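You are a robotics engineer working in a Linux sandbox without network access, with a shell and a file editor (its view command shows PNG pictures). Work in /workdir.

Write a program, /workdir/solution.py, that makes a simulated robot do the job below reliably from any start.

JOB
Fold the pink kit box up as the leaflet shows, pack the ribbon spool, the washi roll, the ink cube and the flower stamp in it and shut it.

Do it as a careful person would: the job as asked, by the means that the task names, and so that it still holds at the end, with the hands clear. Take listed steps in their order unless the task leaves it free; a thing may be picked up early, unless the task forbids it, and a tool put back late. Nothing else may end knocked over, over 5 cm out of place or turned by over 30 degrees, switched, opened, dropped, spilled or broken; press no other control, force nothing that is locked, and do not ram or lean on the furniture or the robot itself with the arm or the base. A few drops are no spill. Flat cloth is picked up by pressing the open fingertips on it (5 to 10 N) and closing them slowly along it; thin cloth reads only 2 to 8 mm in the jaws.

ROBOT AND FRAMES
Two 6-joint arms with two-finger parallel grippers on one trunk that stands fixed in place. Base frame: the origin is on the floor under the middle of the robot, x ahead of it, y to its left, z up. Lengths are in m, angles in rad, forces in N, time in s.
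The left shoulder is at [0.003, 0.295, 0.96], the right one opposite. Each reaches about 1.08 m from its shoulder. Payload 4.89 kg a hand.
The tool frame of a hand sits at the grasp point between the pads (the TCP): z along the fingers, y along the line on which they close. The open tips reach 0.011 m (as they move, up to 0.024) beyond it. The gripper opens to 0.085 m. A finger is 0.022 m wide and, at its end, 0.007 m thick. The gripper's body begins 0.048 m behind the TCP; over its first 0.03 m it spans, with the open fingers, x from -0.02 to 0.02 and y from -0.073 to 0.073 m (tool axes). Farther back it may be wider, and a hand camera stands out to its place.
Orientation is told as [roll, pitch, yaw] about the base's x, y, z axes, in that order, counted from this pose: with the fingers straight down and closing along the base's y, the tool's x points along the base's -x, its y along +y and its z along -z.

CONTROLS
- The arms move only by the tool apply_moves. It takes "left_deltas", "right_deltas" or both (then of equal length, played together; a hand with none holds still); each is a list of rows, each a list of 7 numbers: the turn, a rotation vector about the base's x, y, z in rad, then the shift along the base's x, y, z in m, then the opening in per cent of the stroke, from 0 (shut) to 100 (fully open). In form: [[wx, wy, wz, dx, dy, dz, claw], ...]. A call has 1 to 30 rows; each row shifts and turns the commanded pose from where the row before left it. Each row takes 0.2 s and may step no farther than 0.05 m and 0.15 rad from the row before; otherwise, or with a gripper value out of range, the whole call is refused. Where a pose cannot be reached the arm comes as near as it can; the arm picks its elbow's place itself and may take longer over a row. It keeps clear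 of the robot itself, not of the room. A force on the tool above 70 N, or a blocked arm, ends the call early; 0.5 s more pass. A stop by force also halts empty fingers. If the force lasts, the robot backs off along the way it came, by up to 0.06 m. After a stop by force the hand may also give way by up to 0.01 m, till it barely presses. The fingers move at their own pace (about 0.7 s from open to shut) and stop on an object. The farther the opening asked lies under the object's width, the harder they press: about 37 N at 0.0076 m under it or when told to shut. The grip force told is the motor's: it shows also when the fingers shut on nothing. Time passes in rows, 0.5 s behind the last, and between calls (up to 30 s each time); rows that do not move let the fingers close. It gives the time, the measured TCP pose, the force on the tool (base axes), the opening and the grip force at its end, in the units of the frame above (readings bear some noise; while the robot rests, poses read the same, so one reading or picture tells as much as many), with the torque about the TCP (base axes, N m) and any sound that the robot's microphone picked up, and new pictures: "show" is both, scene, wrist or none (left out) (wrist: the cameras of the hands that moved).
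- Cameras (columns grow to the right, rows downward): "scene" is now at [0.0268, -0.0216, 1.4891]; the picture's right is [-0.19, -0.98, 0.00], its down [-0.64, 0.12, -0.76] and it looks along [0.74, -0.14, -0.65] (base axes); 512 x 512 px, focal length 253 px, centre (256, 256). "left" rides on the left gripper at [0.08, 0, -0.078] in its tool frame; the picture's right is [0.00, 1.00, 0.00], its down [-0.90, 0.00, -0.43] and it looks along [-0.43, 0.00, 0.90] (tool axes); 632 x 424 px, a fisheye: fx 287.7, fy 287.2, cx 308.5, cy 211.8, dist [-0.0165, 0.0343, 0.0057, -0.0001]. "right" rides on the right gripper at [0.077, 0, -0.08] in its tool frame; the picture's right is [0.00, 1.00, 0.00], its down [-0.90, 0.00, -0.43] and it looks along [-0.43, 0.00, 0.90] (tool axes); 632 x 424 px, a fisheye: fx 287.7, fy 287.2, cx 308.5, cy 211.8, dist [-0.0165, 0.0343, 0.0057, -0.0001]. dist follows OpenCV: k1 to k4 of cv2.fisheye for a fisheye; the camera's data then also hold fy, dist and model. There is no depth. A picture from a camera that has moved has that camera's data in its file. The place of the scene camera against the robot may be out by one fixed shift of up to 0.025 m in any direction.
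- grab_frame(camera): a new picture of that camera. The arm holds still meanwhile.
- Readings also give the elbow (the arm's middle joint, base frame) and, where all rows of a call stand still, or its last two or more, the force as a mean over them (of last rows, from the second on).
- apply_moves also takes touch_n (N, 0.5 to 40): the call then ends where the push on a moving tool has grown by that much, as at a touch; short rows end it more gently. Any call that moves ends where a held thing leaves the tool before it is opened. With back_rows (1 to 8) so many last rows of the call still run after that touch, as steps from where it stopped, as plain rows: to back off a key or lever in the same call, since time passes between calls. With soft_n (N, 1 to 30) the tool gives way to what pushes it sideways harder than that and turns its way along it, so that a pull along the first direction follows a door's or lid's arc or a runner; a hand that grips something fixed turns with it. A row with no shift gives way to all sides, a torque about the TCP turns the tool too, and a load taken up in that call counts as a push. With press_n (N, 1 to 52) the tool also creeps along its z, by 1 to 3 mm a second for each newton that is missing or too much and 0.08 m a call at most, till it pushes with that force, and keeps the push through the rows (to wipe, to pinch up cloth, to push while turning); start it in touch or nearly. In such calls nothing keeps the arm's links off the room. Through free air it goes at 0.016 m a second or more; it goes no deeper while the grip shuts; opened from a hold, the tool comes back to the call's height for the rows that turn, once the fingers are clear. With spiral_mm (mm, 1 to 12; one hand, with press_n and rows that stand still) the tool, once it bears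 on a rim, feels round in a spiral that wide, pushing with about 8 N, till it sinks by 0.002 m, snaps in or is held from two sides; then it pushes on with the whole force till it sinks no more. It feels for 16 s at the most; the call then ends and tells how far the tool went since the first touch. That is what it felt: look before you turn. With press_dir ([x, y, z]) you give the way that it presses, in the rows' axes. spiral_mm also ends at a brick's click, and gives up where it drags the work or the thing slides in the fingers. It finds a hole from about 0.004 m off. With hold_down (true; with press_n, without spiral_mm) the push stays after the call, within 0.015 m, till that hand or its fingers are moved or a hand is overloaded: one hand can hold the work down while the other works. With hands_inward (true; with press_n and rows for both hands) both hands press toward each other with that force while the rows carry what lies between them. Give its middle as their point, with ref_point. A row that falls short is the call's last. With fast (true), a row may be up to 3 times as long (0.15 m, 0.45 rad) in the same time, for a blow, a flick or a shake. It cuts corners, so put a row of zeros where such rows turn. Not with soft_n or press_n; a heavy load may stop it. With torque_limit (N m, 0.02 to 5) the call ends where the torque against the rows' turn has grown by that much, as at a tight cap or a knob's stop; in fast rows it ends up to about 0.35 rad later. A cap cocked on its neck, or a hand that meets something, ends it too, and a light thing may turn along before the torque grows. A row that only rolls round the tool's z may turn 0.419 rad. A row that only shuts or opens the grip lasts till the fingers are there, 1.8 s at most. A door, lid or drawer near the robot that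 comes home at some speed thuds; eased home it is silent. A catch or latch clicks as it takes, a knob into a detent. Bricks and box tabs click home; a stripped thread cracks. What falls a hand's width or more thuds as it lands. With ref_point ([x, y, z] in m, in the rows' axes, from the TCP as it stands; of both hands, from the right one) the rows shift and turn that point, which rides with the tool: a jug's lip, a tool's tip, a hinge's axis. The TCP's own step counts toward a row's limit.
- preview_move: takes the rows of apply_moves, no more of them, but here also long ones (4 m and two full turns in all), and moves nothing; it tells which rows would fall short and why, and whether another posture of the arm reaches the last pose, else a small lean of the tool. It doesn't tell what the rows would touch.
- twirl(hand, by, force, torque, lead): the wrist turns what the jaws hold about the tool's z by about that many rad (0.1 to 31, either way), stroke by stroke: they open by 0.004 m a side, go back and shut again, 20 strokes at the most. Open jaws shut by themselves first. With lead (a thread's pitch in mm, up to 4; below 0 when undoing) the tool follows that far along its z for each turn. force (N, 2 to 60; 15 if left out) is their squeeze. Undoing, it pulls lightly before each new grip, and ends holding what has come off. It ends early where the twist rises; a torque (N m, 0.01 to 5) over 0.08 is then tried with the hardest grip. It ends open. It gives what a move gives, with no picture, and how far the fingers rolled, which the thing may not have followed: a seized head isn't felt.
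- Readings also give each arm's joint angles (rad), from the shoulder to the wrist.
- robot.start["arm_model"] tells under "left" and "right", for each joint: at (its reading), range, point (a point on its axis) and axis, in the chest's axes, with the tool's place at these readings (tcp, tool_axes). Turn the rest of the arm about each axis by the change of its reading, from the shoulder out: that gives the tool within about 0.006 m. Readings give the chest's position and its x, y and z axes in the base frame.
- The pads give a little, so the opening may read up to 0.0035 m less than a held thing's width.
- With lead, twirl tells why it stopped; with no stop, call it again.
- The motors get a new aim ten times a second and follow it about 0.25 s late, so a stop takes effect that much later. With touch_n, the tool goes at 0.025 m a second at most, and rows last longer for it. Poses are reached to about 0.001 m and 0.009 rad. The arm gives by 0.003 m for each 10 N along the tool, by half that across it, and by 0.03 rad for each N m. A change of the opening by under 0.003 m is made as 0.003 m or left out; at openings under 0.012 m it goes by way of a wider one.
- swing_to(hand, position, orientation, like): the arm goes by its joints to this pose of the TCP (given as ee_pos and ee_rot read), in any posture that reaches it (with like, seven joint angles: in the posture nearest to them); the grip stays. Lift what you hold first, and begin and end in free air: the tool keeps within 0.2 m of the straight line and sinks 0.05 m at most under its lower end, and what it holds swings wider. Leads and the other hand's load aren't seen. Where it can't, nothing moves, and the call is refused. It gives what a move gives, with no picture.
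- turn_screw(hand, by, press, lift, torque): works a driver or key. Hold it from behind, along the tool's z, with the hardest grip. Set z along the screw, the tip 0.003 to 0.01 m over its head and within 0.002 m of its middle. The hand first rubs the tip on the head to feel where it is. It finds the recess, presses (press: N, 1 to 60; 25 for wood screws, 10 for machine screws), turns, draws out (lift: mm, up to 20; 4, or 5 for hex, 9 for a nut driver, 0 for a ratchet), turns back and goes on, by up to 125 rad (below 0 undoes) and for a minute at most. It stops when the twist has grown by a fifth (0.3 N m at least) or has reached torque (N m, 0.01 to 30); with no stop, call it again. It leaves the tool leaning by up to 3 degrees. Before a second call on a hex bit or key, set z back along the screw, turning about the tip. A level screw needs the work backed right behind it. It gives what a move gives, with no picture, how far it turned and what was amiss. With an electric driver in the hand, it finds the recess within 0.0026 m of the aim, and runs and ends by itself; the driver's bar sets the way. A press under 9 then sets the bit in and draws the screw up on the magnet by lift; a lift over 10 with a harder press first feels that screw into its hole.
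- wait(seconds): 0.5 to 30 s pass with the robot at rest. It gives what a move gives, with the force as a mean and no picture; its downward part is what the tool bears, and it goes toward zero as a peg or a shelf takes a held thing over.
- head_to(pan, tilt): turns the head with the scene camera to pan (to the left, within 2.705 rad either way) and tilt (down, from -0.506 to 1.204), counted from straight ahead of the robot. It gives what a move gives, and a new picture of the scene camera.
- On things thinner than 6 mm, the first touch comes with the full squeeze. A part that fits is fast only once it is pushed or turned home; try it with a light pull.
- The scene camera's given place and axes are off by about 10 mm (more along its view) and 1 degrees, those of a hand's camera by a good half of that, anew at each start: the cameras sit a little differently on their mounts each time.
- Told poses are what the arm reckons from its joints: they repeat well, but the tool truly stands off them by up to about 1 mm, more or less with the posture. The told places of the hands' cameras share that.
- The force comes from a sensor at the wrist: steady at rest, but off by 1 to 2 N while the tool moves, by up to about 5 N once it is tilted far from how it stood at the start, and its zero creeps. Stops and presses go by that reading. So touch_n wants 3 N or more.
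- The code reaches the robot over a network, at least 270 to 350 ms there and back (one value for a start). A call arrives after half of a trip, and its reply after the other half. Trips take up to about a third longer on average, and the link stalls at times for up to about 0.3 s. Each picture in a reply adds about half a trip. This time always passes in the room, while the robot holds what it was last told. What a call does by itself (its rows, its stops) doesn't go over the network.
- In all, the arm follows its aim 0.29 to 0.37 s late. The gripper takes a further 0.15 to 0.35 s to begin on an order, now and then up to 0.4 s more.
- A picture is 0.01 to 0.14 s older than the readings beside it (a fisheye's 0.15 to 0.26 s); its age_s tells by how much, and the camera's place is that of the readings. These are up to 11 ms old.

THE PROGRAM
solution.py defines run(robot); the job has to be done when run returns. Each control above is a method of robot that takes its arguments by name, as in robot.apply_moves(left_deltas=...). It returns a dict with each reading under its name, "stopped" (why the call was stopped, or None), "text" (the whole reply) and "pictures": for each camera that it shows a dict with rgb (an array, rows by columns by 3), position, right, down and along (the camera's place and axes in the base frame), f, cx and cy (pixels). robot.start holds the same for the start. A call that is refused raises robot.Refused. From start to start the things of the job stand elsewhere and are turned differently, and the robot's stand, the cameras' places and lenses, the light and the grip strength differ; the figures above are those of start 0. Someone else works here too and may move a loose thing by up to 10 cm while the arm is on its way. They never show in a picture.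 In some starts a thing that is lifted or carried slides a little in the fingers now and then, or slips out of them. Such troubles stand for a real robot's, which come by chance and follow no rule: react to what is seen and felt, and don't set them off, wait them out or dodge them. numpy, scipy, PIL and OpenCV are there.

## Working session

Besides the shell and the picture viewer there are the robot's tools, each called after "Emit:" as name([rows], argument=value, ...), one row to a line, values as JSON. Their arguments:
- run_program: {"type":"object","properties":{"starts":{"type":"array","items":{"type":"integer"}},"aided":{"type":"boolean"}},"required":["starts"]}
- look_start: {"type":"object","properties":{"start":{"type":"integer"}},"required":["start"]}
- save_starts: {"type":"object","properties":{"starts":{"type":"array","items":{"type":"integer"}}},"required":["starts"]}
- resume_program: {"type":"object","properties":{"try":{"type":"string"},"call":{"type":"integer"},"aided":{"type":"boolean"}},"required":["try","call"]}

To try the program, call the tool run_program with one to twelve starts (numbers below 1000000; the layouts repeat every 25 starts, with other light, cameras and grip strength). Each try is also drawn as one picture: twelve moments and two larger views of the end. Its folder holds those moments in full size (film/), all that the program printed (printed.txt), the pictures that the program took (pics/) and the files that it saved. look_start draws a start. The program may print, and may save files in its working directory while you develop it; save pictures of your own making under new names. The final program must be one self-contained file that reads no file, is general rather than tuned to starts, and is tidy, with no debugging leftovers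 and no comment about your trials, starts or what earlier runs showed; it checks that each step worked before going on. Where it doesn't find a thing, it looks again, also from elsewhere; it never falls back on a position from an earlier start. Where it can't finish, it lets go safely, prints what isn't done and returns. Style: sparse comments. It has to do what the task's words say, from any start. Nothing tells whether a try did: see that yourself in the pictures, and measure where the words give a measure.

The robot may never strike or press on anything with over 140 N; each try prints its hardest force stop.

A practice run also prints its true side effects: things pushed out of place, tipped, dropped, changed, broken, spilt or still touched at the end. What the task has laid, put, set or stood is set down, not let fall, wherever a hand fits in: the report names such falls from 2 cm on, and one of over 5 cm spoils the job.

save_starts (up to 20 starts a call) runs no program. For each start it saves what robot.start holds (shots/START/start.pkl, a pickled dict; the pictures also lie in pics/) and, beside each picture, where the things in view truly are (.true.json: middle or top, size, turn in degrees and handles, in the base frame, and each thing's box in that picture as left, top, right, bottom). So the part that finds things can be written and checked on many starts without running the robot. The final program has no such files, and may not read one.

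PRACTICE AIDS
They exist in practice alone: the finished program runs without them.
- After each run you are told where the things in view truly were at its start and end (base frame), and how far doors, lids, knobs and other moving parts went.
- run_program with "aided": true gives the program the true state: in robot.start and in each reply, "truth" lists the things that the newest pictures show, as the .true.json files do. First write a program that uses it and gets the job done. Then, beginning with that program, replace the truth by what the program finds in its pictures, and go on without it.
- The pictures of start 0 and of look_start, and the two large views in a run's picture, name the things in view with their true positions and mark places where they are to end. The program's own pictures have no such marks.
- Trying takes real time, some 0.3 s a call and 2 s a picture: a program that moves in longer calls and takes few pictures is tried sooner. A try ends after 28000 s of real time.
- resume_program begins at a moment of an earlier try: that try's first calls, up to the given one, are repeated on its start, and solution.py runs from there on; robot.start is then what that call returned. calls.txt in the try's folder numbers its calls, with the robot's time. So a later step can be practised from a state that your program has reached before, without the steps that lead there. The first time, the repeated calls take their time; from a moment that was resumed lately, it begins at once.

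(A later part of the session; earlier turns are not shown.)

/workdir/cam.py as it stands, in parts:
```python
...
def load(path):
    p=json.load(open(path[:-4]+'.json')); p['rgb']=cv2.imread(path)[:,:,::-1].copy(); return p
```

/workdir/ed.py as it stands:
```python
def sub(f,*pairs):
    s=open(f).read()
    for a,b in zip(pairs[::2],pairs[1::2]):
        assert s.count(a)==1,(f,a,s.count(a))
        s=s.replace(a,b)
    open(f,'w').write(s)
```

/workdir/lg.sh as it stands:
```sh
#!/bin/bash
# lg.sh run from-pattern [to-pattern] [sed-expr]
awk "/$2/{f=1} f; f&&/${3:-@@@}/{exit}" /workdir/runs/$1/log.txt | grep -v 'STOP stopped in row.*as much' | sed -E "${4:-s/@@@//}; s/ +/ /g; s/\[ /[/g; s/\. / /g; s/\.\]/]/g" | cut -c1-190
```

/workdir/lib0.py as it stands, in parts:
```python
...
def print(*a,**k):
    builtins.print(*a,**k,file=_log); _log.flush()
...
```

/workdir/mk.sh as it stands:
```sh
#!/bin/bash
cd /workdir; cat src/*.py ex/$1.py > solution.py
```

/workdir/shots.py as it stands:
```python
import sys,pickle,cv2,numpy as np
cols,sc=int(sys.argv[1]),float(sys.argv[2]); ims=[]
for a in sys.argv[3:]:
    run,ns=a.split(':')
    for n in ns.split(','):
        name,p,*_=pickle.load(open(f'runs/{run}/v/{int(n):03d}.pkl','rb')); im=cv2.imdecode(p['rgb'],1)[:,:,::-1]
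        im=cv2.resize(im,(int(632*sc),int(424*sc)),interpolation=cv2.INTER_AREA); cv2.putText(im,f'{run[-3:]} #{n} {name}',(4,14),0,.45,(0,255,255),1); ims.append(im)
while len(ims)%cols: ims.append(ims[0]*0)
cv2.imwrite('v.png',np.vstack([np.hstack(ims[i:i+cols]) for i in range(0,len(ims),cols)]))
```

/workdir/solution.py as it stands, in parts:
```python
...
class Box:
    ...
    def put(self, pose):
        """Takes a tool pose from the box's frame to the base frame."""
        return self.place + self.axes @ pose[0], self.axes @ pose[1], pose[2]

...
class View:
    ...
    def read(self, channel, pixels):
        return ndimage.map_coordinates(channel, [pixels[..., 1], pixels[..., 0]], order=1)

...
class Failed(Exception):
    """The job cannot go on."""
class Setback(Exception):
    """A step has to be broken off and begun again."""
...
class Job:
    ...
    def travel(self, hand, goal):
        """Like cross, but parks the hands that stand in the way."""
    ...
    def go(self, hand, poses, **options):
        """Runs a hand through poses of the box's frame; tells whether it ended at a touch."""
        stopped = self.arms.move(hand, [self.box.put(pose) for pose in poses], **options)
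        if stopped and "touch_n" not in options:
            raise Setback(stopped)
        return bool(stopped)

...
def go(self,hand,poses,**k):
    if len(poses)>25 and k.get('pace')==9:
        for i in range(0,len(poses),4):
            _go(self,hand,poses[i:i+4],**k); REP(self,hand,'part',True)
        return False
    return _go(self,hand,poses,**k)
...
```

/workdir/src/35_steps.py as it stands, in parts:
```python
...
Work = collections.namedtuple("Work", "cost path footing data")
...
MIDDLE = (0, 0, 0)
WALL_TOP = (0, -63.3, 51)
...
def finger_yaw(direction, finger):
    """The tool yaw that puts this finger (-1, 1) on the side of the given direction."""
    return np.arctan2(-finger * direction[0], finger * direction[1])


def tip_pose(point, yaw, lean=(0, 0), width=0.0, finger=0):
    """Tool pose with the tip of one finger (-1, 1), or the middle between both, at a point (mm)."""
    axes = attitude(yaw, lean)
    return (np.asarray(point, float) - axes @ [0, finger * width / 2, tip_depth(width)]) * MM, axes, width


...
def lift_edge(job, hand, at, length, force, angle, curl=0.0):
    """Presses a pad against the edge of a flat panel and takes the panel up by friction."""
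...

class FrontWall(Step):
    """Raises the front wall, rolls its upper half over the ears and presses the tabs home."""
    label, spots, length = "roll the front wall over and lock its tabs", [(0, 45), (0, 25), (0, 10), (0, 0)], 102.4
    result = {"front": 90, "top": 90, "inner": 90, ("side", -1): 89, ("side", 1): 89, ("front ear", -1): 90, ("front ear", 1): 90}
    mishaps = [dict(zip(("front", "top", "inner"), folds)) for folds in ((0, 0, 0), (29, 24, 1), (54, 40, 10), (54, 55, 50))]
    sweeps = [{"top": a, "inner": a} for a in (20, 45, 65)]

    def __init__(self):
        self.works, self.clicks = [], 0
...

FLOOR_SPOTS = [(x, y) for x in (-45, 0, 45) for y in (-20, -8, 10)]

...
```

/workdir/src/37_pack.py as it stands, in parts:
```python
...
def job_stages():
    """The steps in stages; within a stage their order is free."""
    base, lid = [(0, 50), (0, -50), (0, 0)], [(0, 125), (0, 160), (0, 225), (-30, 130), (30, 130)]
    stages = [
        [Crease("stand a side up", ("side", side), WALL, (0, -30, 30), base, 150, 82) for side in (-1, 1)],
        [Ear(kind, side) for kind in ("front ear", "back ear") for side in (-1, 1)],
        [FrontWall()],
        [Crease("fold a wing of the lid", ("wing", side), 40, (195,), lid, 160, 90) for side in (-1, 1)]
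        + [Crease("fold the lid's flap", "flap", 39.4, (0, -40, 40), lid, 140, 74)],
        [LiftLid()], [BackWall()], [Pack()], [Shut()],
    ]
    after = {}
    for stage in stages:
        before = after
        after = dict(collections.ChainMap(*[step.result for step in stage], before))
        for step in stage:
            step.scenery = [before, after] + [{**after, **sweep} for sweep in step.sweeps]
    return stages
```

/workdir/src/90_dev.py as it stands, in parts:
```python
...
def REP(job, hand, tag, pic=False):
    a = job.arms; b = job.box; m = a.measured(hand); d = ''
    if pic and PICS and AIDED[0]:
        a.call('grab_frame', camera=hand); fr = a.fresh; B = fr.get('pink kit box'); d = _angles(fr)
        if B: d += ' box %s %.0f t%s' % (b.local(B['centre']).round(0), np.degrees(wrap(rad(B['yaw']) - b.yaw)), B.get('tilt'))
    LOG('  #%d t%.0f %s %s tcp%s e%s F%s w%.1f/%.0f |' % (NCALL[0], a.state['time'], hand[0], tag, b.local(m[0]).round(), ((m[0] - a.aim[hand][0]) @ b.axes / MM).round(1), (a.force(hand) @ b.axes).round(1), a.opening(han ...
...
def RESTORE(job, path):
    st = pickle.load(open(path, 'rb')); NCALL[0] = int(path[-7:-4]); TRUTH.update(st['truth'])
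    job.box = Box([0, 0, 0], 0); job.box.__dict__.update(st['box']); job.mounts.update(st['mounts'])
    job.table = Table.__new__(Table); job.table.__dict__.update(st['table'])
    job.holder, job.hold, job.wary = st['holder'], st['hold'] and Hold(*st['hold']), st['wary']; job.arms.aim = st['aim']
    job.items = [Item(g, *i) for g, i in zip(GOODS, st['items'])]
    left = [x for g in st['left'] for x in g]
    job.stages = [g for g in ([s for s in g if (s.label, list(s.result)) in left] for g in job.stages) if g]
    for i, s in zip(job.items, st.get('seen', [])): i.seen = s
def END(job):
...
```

View /workdir/v.png

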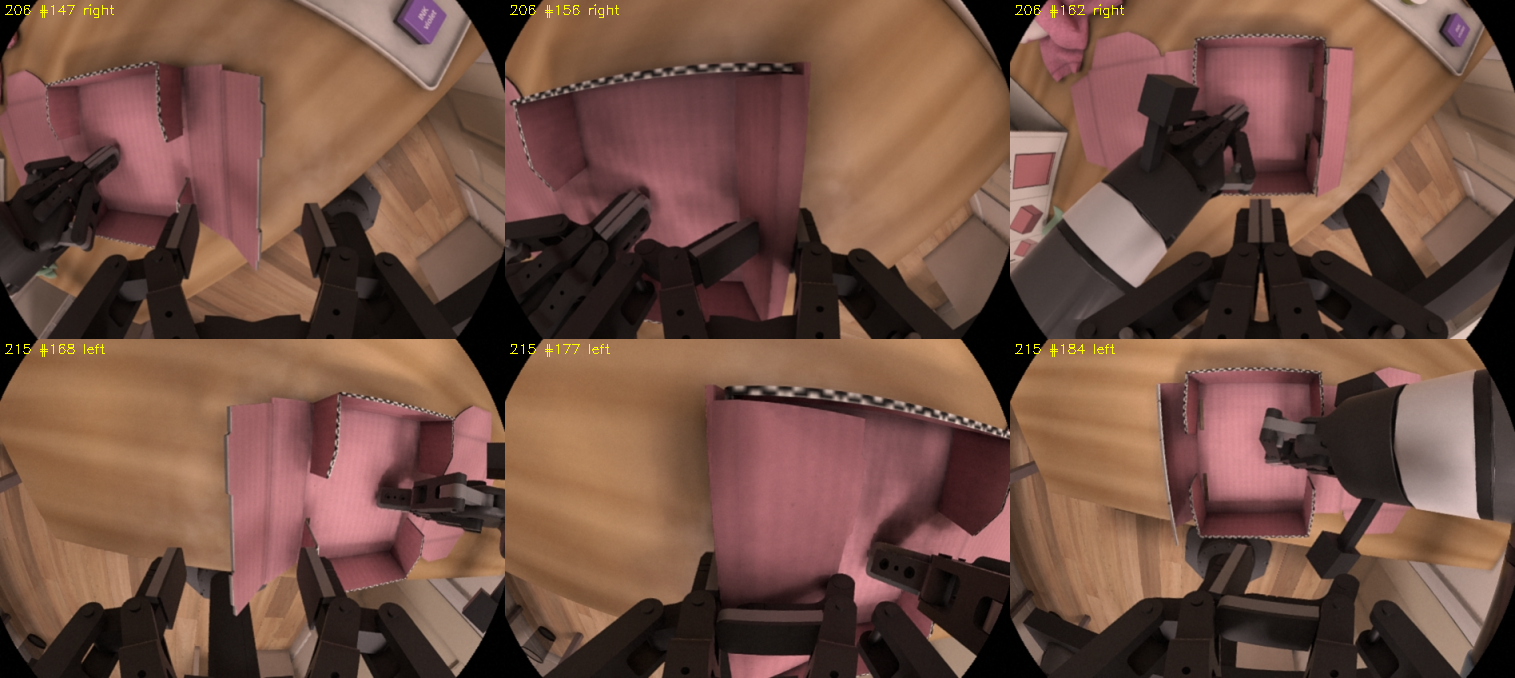

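```bash
cd /workdir && cp -r src old/src_026 && python3 - <<'E'
from ed import sub
import re
s=open('src/35_steps.py').read()
a=s.index('class FrontWall(Step):'); b=s.index('FLOOR_SPOTS =')
new='''class LiftFront(Step):
    """Takes the front wall off the table by its edge, so that a finger fits behind it."""
    label, spots, length = "lift the front wall", [(0, 45), (0, 25), (0, 10), (0, 0)], 102.4
    result, mishaps = {"front": 30, "top": 23, "inner": 1}, [{"front": 0, "top": 0, "inner": 0}]
    sweeps = [{"front": 60, "top": 45}]

    def __init__(self):
        self.works = []
        for finger in (-1, 1):
            at = functools.partial(edge_pose, -66.6 * Y, -Y, finger)
            self.works.append(Work(0.0, [at(self.length + 6, 0), at(50, 80), at(-8, 84), at(95, 95)], (0, -179, 0), at))

    def perform(self, job, hand, at):
        lift_edge(job, hand, at, self.length, 9.5, 60, curl=9)
        job.go(hand, [at(25, 86), at(-8, 84)], pace=10)
        job.go(hand, [at(40, 80), at(95, 62), at(95, 95)], pace=20)


class RollFront(Step):
    """Sweeps the front wall up, rolls its upper half over the ears and presses the tabs home."""
    label, spots = "roll the front wall over and lock its tabs", LiftFront.spots
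    result = {"front": 90, "top": 90, "inner": 90, ("side", -1): 89, ("side", 1): 89, ("front ear", -1): 90, ("front ear", 1): 90}
    mishaps = [dict(zip(("front", "top", "inner"), folds)) for folds in ((30, 23, 1), (52, 30, 3), (52, 56, 7), (52, 56, 50), (32, 56, 40))]
    sweeps = [{"top": a, "inner": a} for a in (20, 45, 65)]

    def __init__(self):
        self.clicks = 0
        self.works = [Work(0.0, [self.astride(finger, *a) for a in ((-170, 45, 0), (-72, 88, 0), (-41, 60), (-41, 14))], MIDDLE, finger)
                      for finger in (-1, 1)]

    @staticmethod
    def astride(finger, y, z, width=32.0):
        """The inner finger's pad at y and z."""
        return tip_pose((0, y, z), finger_yaw(Y, finger), width=width, finger=finger)

    def perform(self, job, hand, finger):
        at = functools.partial(self.astride, finger)

        def middle(z, width=0.0):
            return at(WALL_TOP[1] + width / 2, z, width)

        job.travel(hand, job.box.put(at(-170, 45, 0)))
        # A single fingertip curls when its back is pushed, so the jaws stay shut till the panel lies level.
        job.go(hand, [at(y, z, 0) for y, z in ((-150, 50), (-125, 70), (-100, 82), (-72, 88))], pace=10)
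        REP(job, hand, 'upright', True)
        for y, z in ((-55, 84), (-43, 73), (-40, 59)):
            job.go(hand, [at(y, z, 0)], pace=5)
            REP(job, hand, 'over', True)
        for width in (10.0, 20.0, 32.0):
            job.go(hand, [at(-40, 58, width)] * 3)
            REP(job, hand, 'open', True)
        for y, z in ((-41, 50), (-41, 38), (-41, 25), (-38, 10), (-38, 4.5)):
            if job.go(hand, [at(y, z)], pace=5, touch_n=20):
                raise Setback("the inner wall does not go down")
            REP(job, hand, 'down', True)
        job.arms.clicks = 0
        for width in (26.0, 20.0, 15.0):
            job.go(hand, [at(-68.5 + width, 4.5, width)] * 3)
        job.go(hand, [middle(4.5)] * 3)
        REP(job, hand, 'pinch', True)
        job.go(hand, [middle(6, 24.0)] * 4 + [middle(60, 24.0)] + [middle(60)] * 4 + [middle(53)], pace=15)
        job.go(hand, [middle(35)], pace=3)
        REP(job, hand, 'pressed')
        job.go(hand, [middle(75)], pace=10)
        self.clicks = job.arms.clicks

    def is_done(self, job, view, folds):
        return self.clicks > 0 and super().is_done(job, view, folds)


'''
open('src/35_steps.py','w').write(s[:a]+new+s[b:])
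sub('src/37_pack.py','[FrontWall()],','[LiftFront()], [RollFront()],')
sub('src/90_dev.py',"    left = [x for g in st['left'] for x in g]\n","    left = [x for g in st['left'] for x in g]\n    if '/026_' in path and any('roll the' in x[0] for x in left): left.append((LiftFront.label, list(LiftFront.result)))\n")
E
cat > ex/g2.py <<'E'
RESUME={206:('026',107),215:('026',129)}
_att=Job.attempt
def att(self,step,plan):
    r=_att(self,step,plan)
    if isinstance(step,RollFront): raise Failed('enough')
    return r
Job.attempt=att
E
./mk.sh g2; python3 -c "
import solution as s, numpy as np
for f in (-1,1):
    print(s.RollFront.astride(f,-41,50)[0], np.degrees(s.finger_yaw(s.Y,f)), np.degrees(s.finger_yaw(-s.Y,-f)))
"
```

```text
[-0.         -0.057       0.07356996] 180.0 180.0
[ 0.         -0.057       0.07356996] -0.0 -0.0
```

Emit:
resume_program(try="026_start206", call=107, aided=true)

```text
start 206: the program ran to its end; ended at 459 s after 65 calls; force stops 0; side effects: none; picture: runs/028_start206/film.png
truly, at the start (base frame, m): pink kit box middle [0.765, -0.106, 0.741], turned -47.0 degrees; ribbon spool middle [0.739, -0.364, 0.754], turned -72.0 degrees; pink kit box inside top [0.766, -0.105, 0.743], turned -47.0 degrees; washi roll middle [0.759, -0.437, 0.752], turned -72.0 degrees; ink cube middle [0.656, -0.387, 0.754], turned -77.0 degrees; flower stamp middle [0.676, -0.458, 0.754], turned -77.0 degrees; goods tray middle [0.708, -0.412, 0.746], turned -74.0 degrees; pink kit box left front ear middle [0.626, -0.092, 0.741], turned to -0.0 degrees (shut 90.0, open 0.0); pink kit box left side middle [0.693, -0.029, 0.741], turned to -0.0 degrees (shut 90.0, open 0.0); pink kit box left back ear middle [0.759, 0.033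, 0.741], turned to 0.0 degrees (shut 90.0, open 0.0); pink kit box front wall middle [0.699, -0.168, 0.741], turned to -0.0 degrees (shut 90.0, open 0.0); pink kit box inner wall middle [0.659, -0.205, 0.741], turned to 0.0 degrees (shut 90.0, open 0.0); pink kit box wall top middle [0.679, -0.186, 0.741], turned to -0.0 degrees (shut 90.0, open 0.0); pink kit box right front ear middle [0.77, -0.246, 0.741], turned to -0.0 degrees (shut 90.0, open 0.0); pink kit box back wall middle [0.831, -0.044, 0.741], turned to -0.0 degrees (shut 90.0, open 0.0); pink kit box left lid wing middle [0.831, 0.086, 0.741], turned to 0.0 degrees (shut 90.0, open 0.0)
truly, at the end (base frame, m): pink kit box middle [0.766, -0.104, 0.741], turned -48.0 degrees; ribbon spool middle [0.739, -0.364, 0.754], turned -72.0 degrees; pink kit box inside top [0.768, -0.103, 0.743], turned -48.0 degrees; washi roll middle [0.759, -0.437, 0.752], turned -72.0 degrees; ink cube middle [0.656, -0.387, 0.754], turned -77.0 degrees; flower stamp middle [0.676, -0.458, 0.754], turned -77.0 degrees; goods tray middle [0.708, -0.412, 0.746], turned -74.0 degrees; pink kit box wall top middle [0.719, -0.147, 0.789], turned to 90.6 degrees (shut 90.0, open 0.0); pink kit box front wall middle [0.716, -0.149, 0.766], turned to 89.4 degrees (shut 90.0, open 0.0); pink kit box right front ear middle [0.754, -0.186, 0.766], turned to 89.6 degrees (shut 90.0, open 0.0); pink kit box inner wall middle [0.722, -0.144, 0.766], turned to 88.6 degrees (shut 90.0, open 0.0); pink kit box left front ear middle [0.684, -0.107, 0.766], turned to 89.6 degrees (shut 90.0, open 0.0); pink kit box right side middle [0.821, -0.166, 0.766], turned to 89.3 degrees (shut 90.0, open 0.0); pink kit box left side middle [0.712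, -0.043, 0.766], turned to 89.3 degrees (shut 90.0, open 0.0); pink kit box left back ear middle [0.779, -0.02, 0.766], turned to 86.1 degrees (shut 90.0, open 0.0); pink kit box left lid wing middle [0.837, 0.085, 0.742], turned to 0.2 degrees (shut 90.0, open 0.0)
truly, parts that move: pink kit box left front ear turns from 90 (shut) to 0 (open) degrees: -0 at the start, -0 to 103.7 on the way, 89.6 at the end; pink kit box left side turns from 90 (shut) to 0 (open) degrees: -0 at the start, -0 to 90.3 on the way, 89.3 at the end; pink kit box left back ear turns from 90 (shut) to 0 (open) degrees: 0 at the start, 0 to 86.2 on the way, 86.1 at the end; pink kit box front wall turns from 90 (shut) to 0 (open) degrees: -0 at the start, -0.4 to 91.8 on the way, 89.4 at the end; pink kit box inner wall turns from 90 (shut) to 0 (open) degrees: 0 at the start, -1.6 to 109.5 on the way, 88.6 at the end; pink kit box wall top turns from 90 (shut) to 0 (open) degrees: -0 at the start, -0.4 to 98.1 on the way, 90.6 at the end; pink kit box right front ear turns from 90 (shut) to 0 (open) degrees: -0 at the start, -0 to 102.1 on the way, 89.6 at the end; pink kit box back wall turns from 90 (shut) to 0 (open) degrees: -0 at the start, -0 to 0.2 on the way, 0.1 at the end
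Stopped: enough. Not done: roll the front wall over and lock its tabs; fold a wing of the lid; fold a wing of the lid; fold the lid's flap; lift the lid off the table; raise the back wall; pack the goods; tuck the flap in and shut the lid.
```

```bash
cd /workdir; ./lg.sh 028_start206 'lift the front' Traceback 's/Lbe=[0-9]+ Lfe.*Rs=[0-9]+//; s/ box \[.*//'; ls runs/028_start206/v | tr '\n' ' '
```

```text
== t321 lift the front wall right 0.0003 ((0, 25, 2.8), array([2.09, 0.55, -2.44]))
 #110 confirm left [0.766 -0.106] -48.3 err[0.1 0 ] -0.3 z-0.5 doubt 1.0 apart 1.7 discord 0.00 n119
 #112 t335 l hold tcp[-4 29 28] e[0 0 0] F[3.6 -2.5 27.8] w0.0/24 | 
 #113 confirm left [0.767 -0.105] -48.8 err[0.2 1.1] -0.8 z-0.5 doubt 1.0 apart 0.9 discord 0.01 n117
 #115 t342 r touch 0.2 tcp[-0 -147 23] e[0 0 0] F[-0 0.4 0.2] w60.1/0 | 
 #116 t344 r in tcp[0 -139 22] e[0.2 -2.3 -0.1] F[0 -9.9 3.4] w61.6/6 | 
 #118 t353 r arc tcp[-0 -84 99] e[-0 -0.3 -0.8] F[-0.4 -0.3 -0.3] w60.1/0 | 
 #122 locate right [0.766 -0.106] -48.4 err[0.8 -0.1] 0.6 z-0.5 doubt 0.7 discord 0.01 [21 3] n173 fit Ls=82 Rs=83 Lfe=86 Rfe=87 Lbe=86 Rbe=85 | true top=6
CK 122
== t361 lift the front wall right 0.0053 ((0, 25, 2.8), array([2.09, 0.55, -2.44]))
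 #124 t368 r touch 0.1 tcp[-0 -147 22] e[0 0 0] F[-0.9 0.2 -0.2] w60.5/0 | 
 #125 t370 r in tcp[-0 -137 22] e[-0 -0.7 0.1] F[-0.5 -6.1 3.3] w61.6/4 | 
 #126 t372 r in tcp[-0 -137 22] e[-0.1 -1.8 0 ] F[0.2 -7.6 3.7] w62.0/4 | 
 #127 t373 r in tcp[0 -137 22] e[0.1 -2.3 -0.2] F[-1.6 -9.3 3.9] w62.4/5 | 
 #129 t383 r arc tcp[-0 -81 99] e[-0 0.1 -0.8] F[-0.4 -2.4 1.2] w61.2/2 | 
 #133 locate right [0.768 -0.104] -48.4 err[1.4 1.5] -0.4 z-0.5 doubt 0.8 discord 0.01 [0 57] n158 fit Ls=82 Rs=83 Lfe=86 Rfe=87 Lbe=86 Rbe=87 front=32 top=23 inner=1 | true fr=36 top=17
CK 133
== t390 roll the front wall over and lock its tabs right 0.007 ((0, 25, 2.8), array([2.09, 0.55, -2.44]))
 #136 t403 r upright tcp[0 -72 112] e[0.4 -0.4 -0.6] F[-0.8 -2.5 0.2] w0.0/22 | fr=81 in=4 top=24
 #138 t405 r over tcp[1 -55 109] e[0.5 -0.4 0.3] F[-0.7 -2.3 0.4] w0.0/23 | fr=91 in=5 top=26
 #140 t408 r over tcp[0 -43 98] e[0.3 -0.3 0.9] F[-0.6 -3.4 2.6] w0.0/23 | fr=92 in=10 top=40
 #142 t410 r over tcp[-0 -40 86] e[-0.2 0.4 2.4] F[0.1 -0.8 6.5] w0.0/23 | fr=91 in=14 top=58
 #144 t412 r open tcp[0 -45 84] e[0 -0.4 1.6] F[-1 -0.2 4.2] w9.7/0 | fr=91 in=14 top=62
 #146 t415 r open tcp[0 -49 84] e[0 0.5 1.6] F[-1 -0.3 5.2] w19.5/0 | fr=91 in=13 top=63
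 #148 t417 r open tcp[0 -56 82] e[0 -0.1 0.8] F[-0.8 -0.5 1.9] w31.6/0 | fr=91 in=9 top=68
 #150 t419 r down tcp[0 -56 75] e[0.1 0.7 1.6] F[-1.2 0.6 4.2] w32.0/1 | fr=89 in=11 top=81
 #152 t421 r down tcp[0 -56 64] e[0.1 0.7 2.1] F[-0.9 0.3 7.2] w32.0/1 | fr=90 in=16 top=98
 #154 t423 r down tcp[1 -57 51] e[0.6 0.2 2.3] F[-0.6 1.4 4.5] w32.0/1 | fr=90 in=39 top=98
 #156 t426 r down tcp[0 -53 35] e[0.2 0.7 1.7] F[-0.5 0.5 3.9] w32.0/1 | fr=90 in=50 top=98
 #158 t428 r down tcp[-0 -54 28] e[-0 0.4 -0.2] F[-0.4 1.6 1.9] w32.0/1 | fr=90 in=53 top=98
 #163 t435 r pinch tcp[0 -65 29] e[0.1 -1.4 0.3] F[-4.1 -5.8 4.9] w9.4/20 | fr=90 in=110 top=71
 #165 TXT heard: click, click
 #165 t443 r pressed tcp[0 -63 75] e[0.2 0.7 15.3] F[-5 -5.8 33.9] w0.0/19 | 
 #168 locate right [0.767 -0.103] -48.5 err[0.1 1.1] -0.5 z-0.5 doubt 1.1 discord 0.00 [0 688 742 460 425 675] n143 fit Ls=91 Rs=89 Lfe=90 Rfe=90 Lbe=86 Rbe=86 front=88 top=90 inner=90 | tru
Traceback (most recent call last):
110.pkl 113.pkl 122.pkl 133.pkl 136.pkl 138.pkl 140.pkl 142.pkl 144.pkl 146.pkl 148.pkl 150.pkl 152.pkl 154.pkl 156.pkl 158.pkl 163.pkl 168.pkl 172.pkl 
```

```bash
cd /workdir && cat runs/026_start207/log.txt | head -30; cat fake.py; cat ex/dbg.py; ls shots | tr '\n' ' '; cat src/27_table.py
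```

```text
SETBACK survey no free way for the right hand
SETBACK survey no free way for the right hand
SETBACK survey no free way for the right hand
Traceback (most recent call last):
  File "solution.py", line 1667, in run
    job.survey()
    ~~~~~~~~~~^^
  File "solution.py", line 1371, in survey
    self.travel(hand, pose)
    ~~~~~~~~~~~^^^^^^^^^^^^
  File "solution.py", line 1284, in travel
    raise Setback(f"no free way for the {hand} hand")
<run_path>.Setback: no free way for the right hand

END t5 calls 6 cpu 2 left 14 | 
"""Kinematic stand-in for the robot: checks that a plan runs through."""
import sys,os,pickle,json,glob,types,numpy as np
sys.path.insert(0,'/workdir'); import cam
from scipy.spatial.transform import Rotation
def truth(n):
    T={}
    for c in ('scene','left','right'):
        for t in json.load(open(f'/workdir/shots/{n%25}/pics/000_{c}.true.json'))['things']: T[t['name']]=t
    return T
def within(name):
    f=sys._getframe()
    while f:
        if f.f_code.co_qualname.startswith(name): return True
        f=f.f_back
    return False
class Fake:
    class Refused(Exception): pass
    def __init__(s,n,G):
        s.G=G; s.start=pickle.load(open(f'/workdir/shots/{n%25}/start.pkl','rb'))
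        s.st=dict(s.start); s.st['pictures']={}; s.st['text']=''
    def apply_moves(s,left_deltas=None,right_deltas=None,show='none',**k):
        s.st['stopped']=None; G=s.G; job=s.job
        s.st['text']='heard: click'*(within('FrontWall'))
        for h,rows in (('left',left_deltas),('right',right_deltas)):
            if not rows: continue
            p=np.array(s.st[h+'_ee_pos']); R=Rotation.from_euler('xyz',s.st[h+'_ee_rot'])
            assert len(rows)<=30
            for r in rows:
                assert np.linalg.norm(r[:3])<=.15 and np.linalg.norm(r[3:6])<=.05,r
                p=p+r[3:6]; R=Rotation.from_rotvec(r[:3])*R
                pose=(p,R.as_matrix()@G['DOWN'],r[6]*.85)
                if G['ease'](h,pose)<-0.0045: G['LOG']('   FAKE unreachable',h,p.round(3)); continue
                o=G['OTHER'][h]; b=G['body_balls'](h,*pose,0.02)
                g=G['gap'](b,job.arms.balls(o))
                if g<-0.002: G['LOG']('   FAKE arms touch %.3f'%g,h,p.round(3))
                if job.table.room_to_walls(b)<-0.005: G['LOG']('   FAKE wall %.3f'%job.table.room_to_walls(b),h,p.round(3))
            if 'touch_n' in k and (k['touch_n']<5): p=p+[0,0,0.004]; s.st['stopped']='as much as was asked'
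            if 'press_n' in k: p=p-[0,0,0.005]
            s.st[h+'_wrist_force']=[0,0,k.get('press_n',0)]
            w=rows[-1][6]*0.00085; grip=0.02<w<0.04 and within('Pack.pick') or len(job.arms.load[h])
            s.st[h+'_ee_pos']=list(p); s.st[h+'_ee_rot']=list(R.as_euler('xyz')); s.st[h+'_gripper_width']=w+0.004*bool(grip); s.st[h+'_finger_force']=30*bool(grip)
            n=len(rows)
        s.st['time']+=n*0.2+0.9
        return dict(s.st)
    def wait(s,seconds): s.st['time']+=seconds; return dict(s.st)
    def grab_frame(s,camera): s.st['time']+=0.6; return dict(s.st,pictures={})
def patch(G,robot,n):
    Job=G['Job']
    def survey(job):
        robot.job=job
        d,m=pickle.load(open(f'/tmp/cal{n}.pkl','rb')); job.box=G['Box'](d['place'][:2].tolist()+[0.74],d['yaw']); job.mounts.update(m)
        views=[]
        for f in sorted(glob.glob(f'/workdir/runs/024_start{n}/pics/*.png')):
            b=f.split('/')[-1][:-4]
            if b[:3] in('000','001'): continue
            p=cam.load(f); p['position']=np.array(p['position']); views.append(G['View'](b[4:],p,job.mounts))
        job.table=G['Table'](views[:9],job.box); T=truth(n)
        job.items=[G['Item'](g,T[g.name]['centre'][:2]+[0.744+g.height/1000],np.radians(T[g.name]['yaw'])) for g in G['GOODS']]
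        for h in G['HANDS']: job.park(h)
    def picture(job,c): job.arms.call('grab_frame',camera=c); return types.SimpleNamespace(name=c)
    def locate(job,view): job.box=job.box.folded(job.outcomes[0]); job.outcomes=[{}]; return job.box.folds
    def sight(job,view,item,span):
        real=next(i for i in job.items if i.good is item.good)
        if np.linalg.norm((real.top-item.top)[:2])>span: return False
        item.seen=True; return True
    Job.survey,Job.picture,Job.locate,Job.sight,Job.confirm=survey,picture,locate,sight,lambda job,*h:None
    G['Arms'].call=G['_call']
    G['REP']=lambda *a:None; G['CHECKPOINT']=lambda job:G['LOG']('   cpu %.1f'%G['_time'].process_time())
if __name__=='__main__':
    for n in map(int,sys.argv[1:]):
        d=f'/tmp/fake_start{n}'; os.makedirs(d,exist_ok=True); os.chdir(d)
        G={}; exec(compile(open('/workdir/solution.py').read(),'solution.py','exec'),G)
        r=Fake(n,G); patch(G,r,n); G['run'](r)
_route=Arms.route
def route(self,hand,goal,clearance,floor,margin):
    w=_route(self,hand,goal,clearance,floor,margin)
    if w is None:
        LOG('ROUTE FAIL',hand,self.aim[hand][0].round(3),yaw_and_lean(self.aim[hand][1]),'->',goal[0].round(3),yaw_and_lean(goal[1]),margin,'gap',gap(body_balls(hand,*goal),self.balls(OTHER[hand])), 'other',self.aim[OTHER[hand]][0].round(3))
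    return w
Arms.route=route
0 1 10 11 12 13 14 15 16 17 18 19 2 20 21 22 23 24 3 4 5 6 7 8 9 

# ---------------------------------------------------------------- the table

CELL, CELLS = 0.005, 281
CLUTTER = 0.045  # height allowed for whatever lies on the table


class Table:
    """The bare part of the table top, its front edge, and the limits behind it and at its right end."""

    def __init__(self, views, box):
        self.middle = box.place.copy()
        steps = (np.arange(CELLS) - CELLS // 2) * CELL
        cells = np.stack([*np.meshgrid(steps, steps, indexing="ij"), np.zeros((CELLS, CELLS))], axis=-1) + self.middle
        blank = box.hides(box.place + 100 * Z, (cells - box.place - 100 * Z).reshape(-1, 3), 4).reshape(CELLS, CELLS)
        around = ndimage.binary_dilation(blank, iterations=10) & ~blank
        seen, alike, woody = np.zeros((3, CELLS, CELLS))
        for view in views:
            pink, red, light, wood = (view.from_above(channel, self.middle, CELLS, CELL)
                                      for channel in (view.pink, view.red, view.light, view.wood))
            sample = around & (wood > 0.5)
            if sample.sum() > 100:
                weight = (light > 0.3 * np.median(light[sample])) / np.linalg.norm(cells - view.eye, axis=-1) ** 2
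                seen += weight
                alike += weight * (red > 0.02) * (abs(pink - np.median(pink[sample])) < 0.022)
                woody += weight * (red > 0.02) * (pink < 0.55 * np.median(pink[sample]))
        top = self.patch(blank | (alike > 0.55 * seen))
        self.inward, self.front = self.front_edge(cells[top & ~ndimage.binary_erosion(top)])
        self.along = np.cross(Z, self.inward)
        depth, along = self.depth(cells), cells @ self.along
        top = self.patch((blank | (woody > 0.5 * seen)) & (depth > 0))
        strips = np.round(along[top] / 0.02).astype(int)
        self.back = np.median(ndimage.maximum(depth[top], strips - strips.min(), np.unique(strips - strips.min())))
        self.end = np.percentile(along[top], 0.2)
        self.free = ndimage.distance_transform_edt(top | (depth < 0.02)) * CELL - CELL / 2
        FIT.update(top=top, share=woody / (seen + 1e-6))

    @staticmethod
    def patch(mask):
        labels, _ = ndimage.label(ndimage.binary_opening(ndimage.binary_closing(mask, iterations=2), iterations=2))
        return labels == labels[CELLS // 2, CELLS // 2]

    def front_edge(self, border):
        """The line on the robot's side that most of the border follows: its inward normal and offset."""
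        bearing, best = math.atan2(self.middle[1], self.middle[0]), (0, None)
        for normal in map(heading, bearing + rad(np.arange(-60, 60, 0.5))):
            offsets = border @ normal
            counts, bins = np.histogram(offsets, self.middle @ normal + np.arange(-0.33, 0, CELL))
            counts = np.convolve(counts, np.ones(3), "same")
            if counts.max() > best[0]:
                best = (counts.max(), border[abs(offsets - bins[counts.argmax()] - CELL / 2) < 2 * CELL])
        centre = best[1].mean(0)
        normal = np.r_[np.linalg.svd((best[1] - centre)[:, :2], full_matrices=False)[2][1], 0.0]
        normal *= np.sign(normal @ self.middle)
        return normal, centre @ normal

    def depth(self, points):
        return points @ self.inward - self.front

    def spans(self, points):
        return (self.depth(points) > 0) & (self.depth(points) < self.back) & (points @ self.along > self.end)

    def distance(self, points):
        """How far the points lie, seen from above, from the nearest thing on the table."""
        return ndimage.map_coordinates(self.free, (points - self.middle)[:, :2].T / CELL + CELLS // 2, order=1, mode="nearest")

    def room_to_walls(self, balls):
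        centres, radii = balls[:, :3], balls[:, 3]
        return (np.minimum(self.back - self.depth(centres), centres @ self.along - self.end) - radii).min()

    def room(self, balls):
        above = np.maximum(balls[:, 2] - self.middle[2] - CLUTTER, 0)
        return min((np.hypot(self.distance(balls[:, :3]), above) - balls[:, 3]).min(), self.room_to_walls(balls))
```

View /workdir/runs/026_start201/film.png

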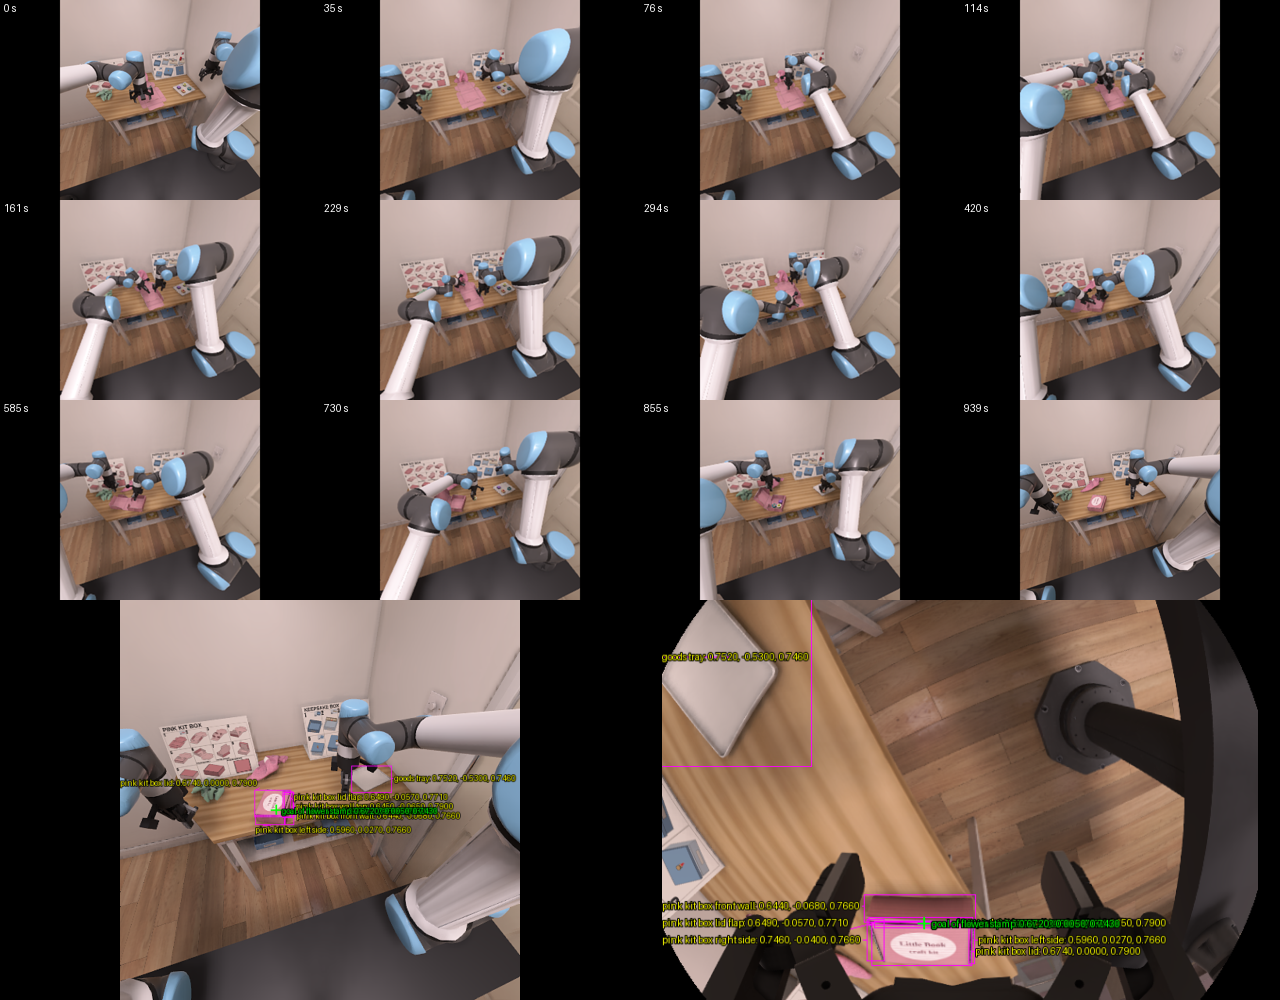

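```bash
cd /workdir && grep -nE '^haul|hauled|pinched|^==|survey' runs/026_start201/log.txt | cut -c1-140 | head -14; ls runs/026_start201/v | head -30 | tr '\n' ' '; python3 - <<'E'
import json,glob
for n in range(25):
    T={}
    for c in ('scene','left','right'):
        for t in json.load(open(f'/workdir/shots/{n}/pics/000_{c}.true.json'))['things']: T[t['name']]=t
    print(n,[k for k in T if not k.startswith('pink kit')])
    break
E
```

```text
1:  #19 survey0 [ 0.743 -0.149] -82.2 err[0.8 1.2] -0.2 z1.2 [np.float64(0.12), np.float64(0.14), np.float64(0.11), np.float64(0.05), np.flo
2:  #26 survey [ 0.744 -0.149] -82.2 err[1.  1.5] -0.2 z-0.2 0.577 0.424 -0.692 n1686 fit  | true 
4:== t67 stand a side up left 0.0102 ((0, 50, 2.8), array([ 1.05,  0.55, -0.7 ]))
15:== t113 stand a side up right 0.0084 ((0, 50, 2.8), array([2.62, 0.55, 0.7 ]))
27:== t163 turn a front ear in right 0.015 ((0, 200, 2.8), array([3.67, 0.8 , 0.  ]))
36:== t213 turn a front ear in right 0.015 ((0, 200, 2.8), array([3.67, 0.8 , 0.  ]))
43:== t249 turn a back ear in right 0.015 ((0, -140, 2.8), array([3.67, 0.55, 0.  ]))
50:== t288 turn a back ear in right 0.02 ((0, -140, 2.8), array([3.67, 0.55, 0.  ]))
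54:haul 709 goals 1 trials 8 of 8 ('left', array([0.672, 0.001, 0.74 ]), -25, 57)
56:  #114 t342 l pinched tcp[-89.  -0.  47.] e[ 0.4 -0.  -0.4] F[ 0.3  1.1 -0.4] w2.7/35 | fr=-1 in=1 Lbe=87 Lfe=88 Ls=80 Rbe=86 Rfe=88 Rs=8
57:  #117 t352 l hauled tcp[-207. -125.   47.] e[ 0.1  0.6 -0.5] F[ 0.7  0.7 -0.1] w2.7/34 | fr=-1 in=1 Lbe=87 Lfe=88 Ls=80 Rbe=86 Rfe=88 Rs
60:== t358 roll the front wall over and lock its tabs right 0.0032 ((0, 25, 2.8), array([2.09, 0.55, 0.7 ]))
75:== t426 fold a wing of the lid left 0.0071 ((30, 130, 2.8), array([4.71, 0.55, 3.14]))
86:== t478 fold a wing of the lid left 0.0071 ((-30, 130, 2.8), array([4.71, 0.55, 3.14]))
001.pkl 004.pkl 006.pkl 008.pkl 010.pkl 013.pkl 015.pkl 017.pkl 019.pkl 026.pkl 028.pkl 031.pkl 041.pkl 045.pkl 048.pkl 059.pkl 062.pkl 065.pkl 072.pkl 076.pkl 078.pkl 081.pkl 088.pkl 091.pkl 094.pkl 101.pkl 108.pkl 112.pkl 114.pkl 117.pkl 0 ['ribbon spool', 'washi roll', 'ink cube', 'flower stamp', 'goods tray']
```

```bash
cd /workdir && python3 shots.py 3 0.8 026_start201:4,8,13,108,117,120; cat tv.py | head -40
```

```text
import numpy as np,pickle,json,time,sys,cam,glob
G={'FIT':{}}
for f in ('10_kin','20_card','25_vision','27_table','28_goods'): exec(compile(open(f'src/{f}.py').read(),f,'exec'),G)
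globals().update(G)
def truth(n):
    T={}
    for c in ('scene','left','right'):
        for t in json.load(open(f'shots/{n}/pics/000_{c}.true.json'))['things']: T[t['name']]=t
    return T
def draw(view,box,reach=3):
    im=np.ascontiguousarray(view.picture['rgb'][:,:,::-1]); im=cv2.resize(im,None,fx=2,fy=2,interpolation=cv2.INTER_CUBIC)
    for p in outline(view,box)[2]: cv2.circle(im,tuple(np.round((p+.25)*2*8).astype(int)),8,(255,0,0),-1,shift=3)
    for p in edges(view,box,reach)[2]: cv2.circle(im,tuple(np.round((p+.25)*2*8).astype(int)),8,(0,255,0),-1,shift=3)
    return im
def run_views(run,mounts=None):
    m=mounts if mounts is not None else {k:np.zeros(6) for k in MOUNT_PLAY}
    out=[]
    for f in sorted(glob.glob(f'runs/{run}/pics/*.png')):
        b=f.split('/')[-1][:-4]
        if b.startswith('000'): continue
        p=cam.load(f); p['position']=np.array(p['position'])
        v=View(b[4:],p,m); v.tag=b; out.append(v)
    return out
def true_box(n):
    T=truth(n%25)['pink kit box']; return Box(T['centre'][:2]+[0.74],rad(T['yaw']))

CEN={'left side':(-105.6,0),'right side':(105.6,0),'front wall':(0,-90.7),'wall top':(0,-118.2),'inner wall':(0,-145.5),'back wall':(0,90.7),'lid':(0,176.2),'lid flap':(0,257.5),
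'left front ear':(-105.6,-92.5),'right front ear':(105.6,-92.5),'left back ear':(-105.6,89),'right back ear':(105.6,89),'left lid wing':(-95,178),'right lid wing':(95,178)}
def true_fine(n):
    T=truth(n%25); P=[(0,0)];Q=[T['pink kit box']['centre'][:2]]
    for k,t in T.items():
        if k[13:] in CEN and 'pivot' in t: P.append(CEN[k[13:]]); Q.append(t['centre'][:2])
    P=np.array(P)*MM;Q=np.array(Q); p=P-P.mean(0);q=Q-Q.mean(0)
    yaw=np.arctan2(np.sum(p[:,0]*q[:,1]-p[:,1]*q[:,0]),np.sum(p*q))
    return Box([*(Q.mean(0)-turn(Z,yaw)[:2,:2]@P.mean(0)),0.74],yaw)
def shot(run,n):
    name,p,T,b,m,oc=pickle.load(open(f'runs/{run}/v/{n:03d}.pkl','rb')); p['rgb']=cv2.imdecode(p['rgb'],1)
    v=View(name,p,m); v.truth=T; v.outcomes=oc; v.box=b and Box(b['place'],b['yaw'],b['folds']); return v
```

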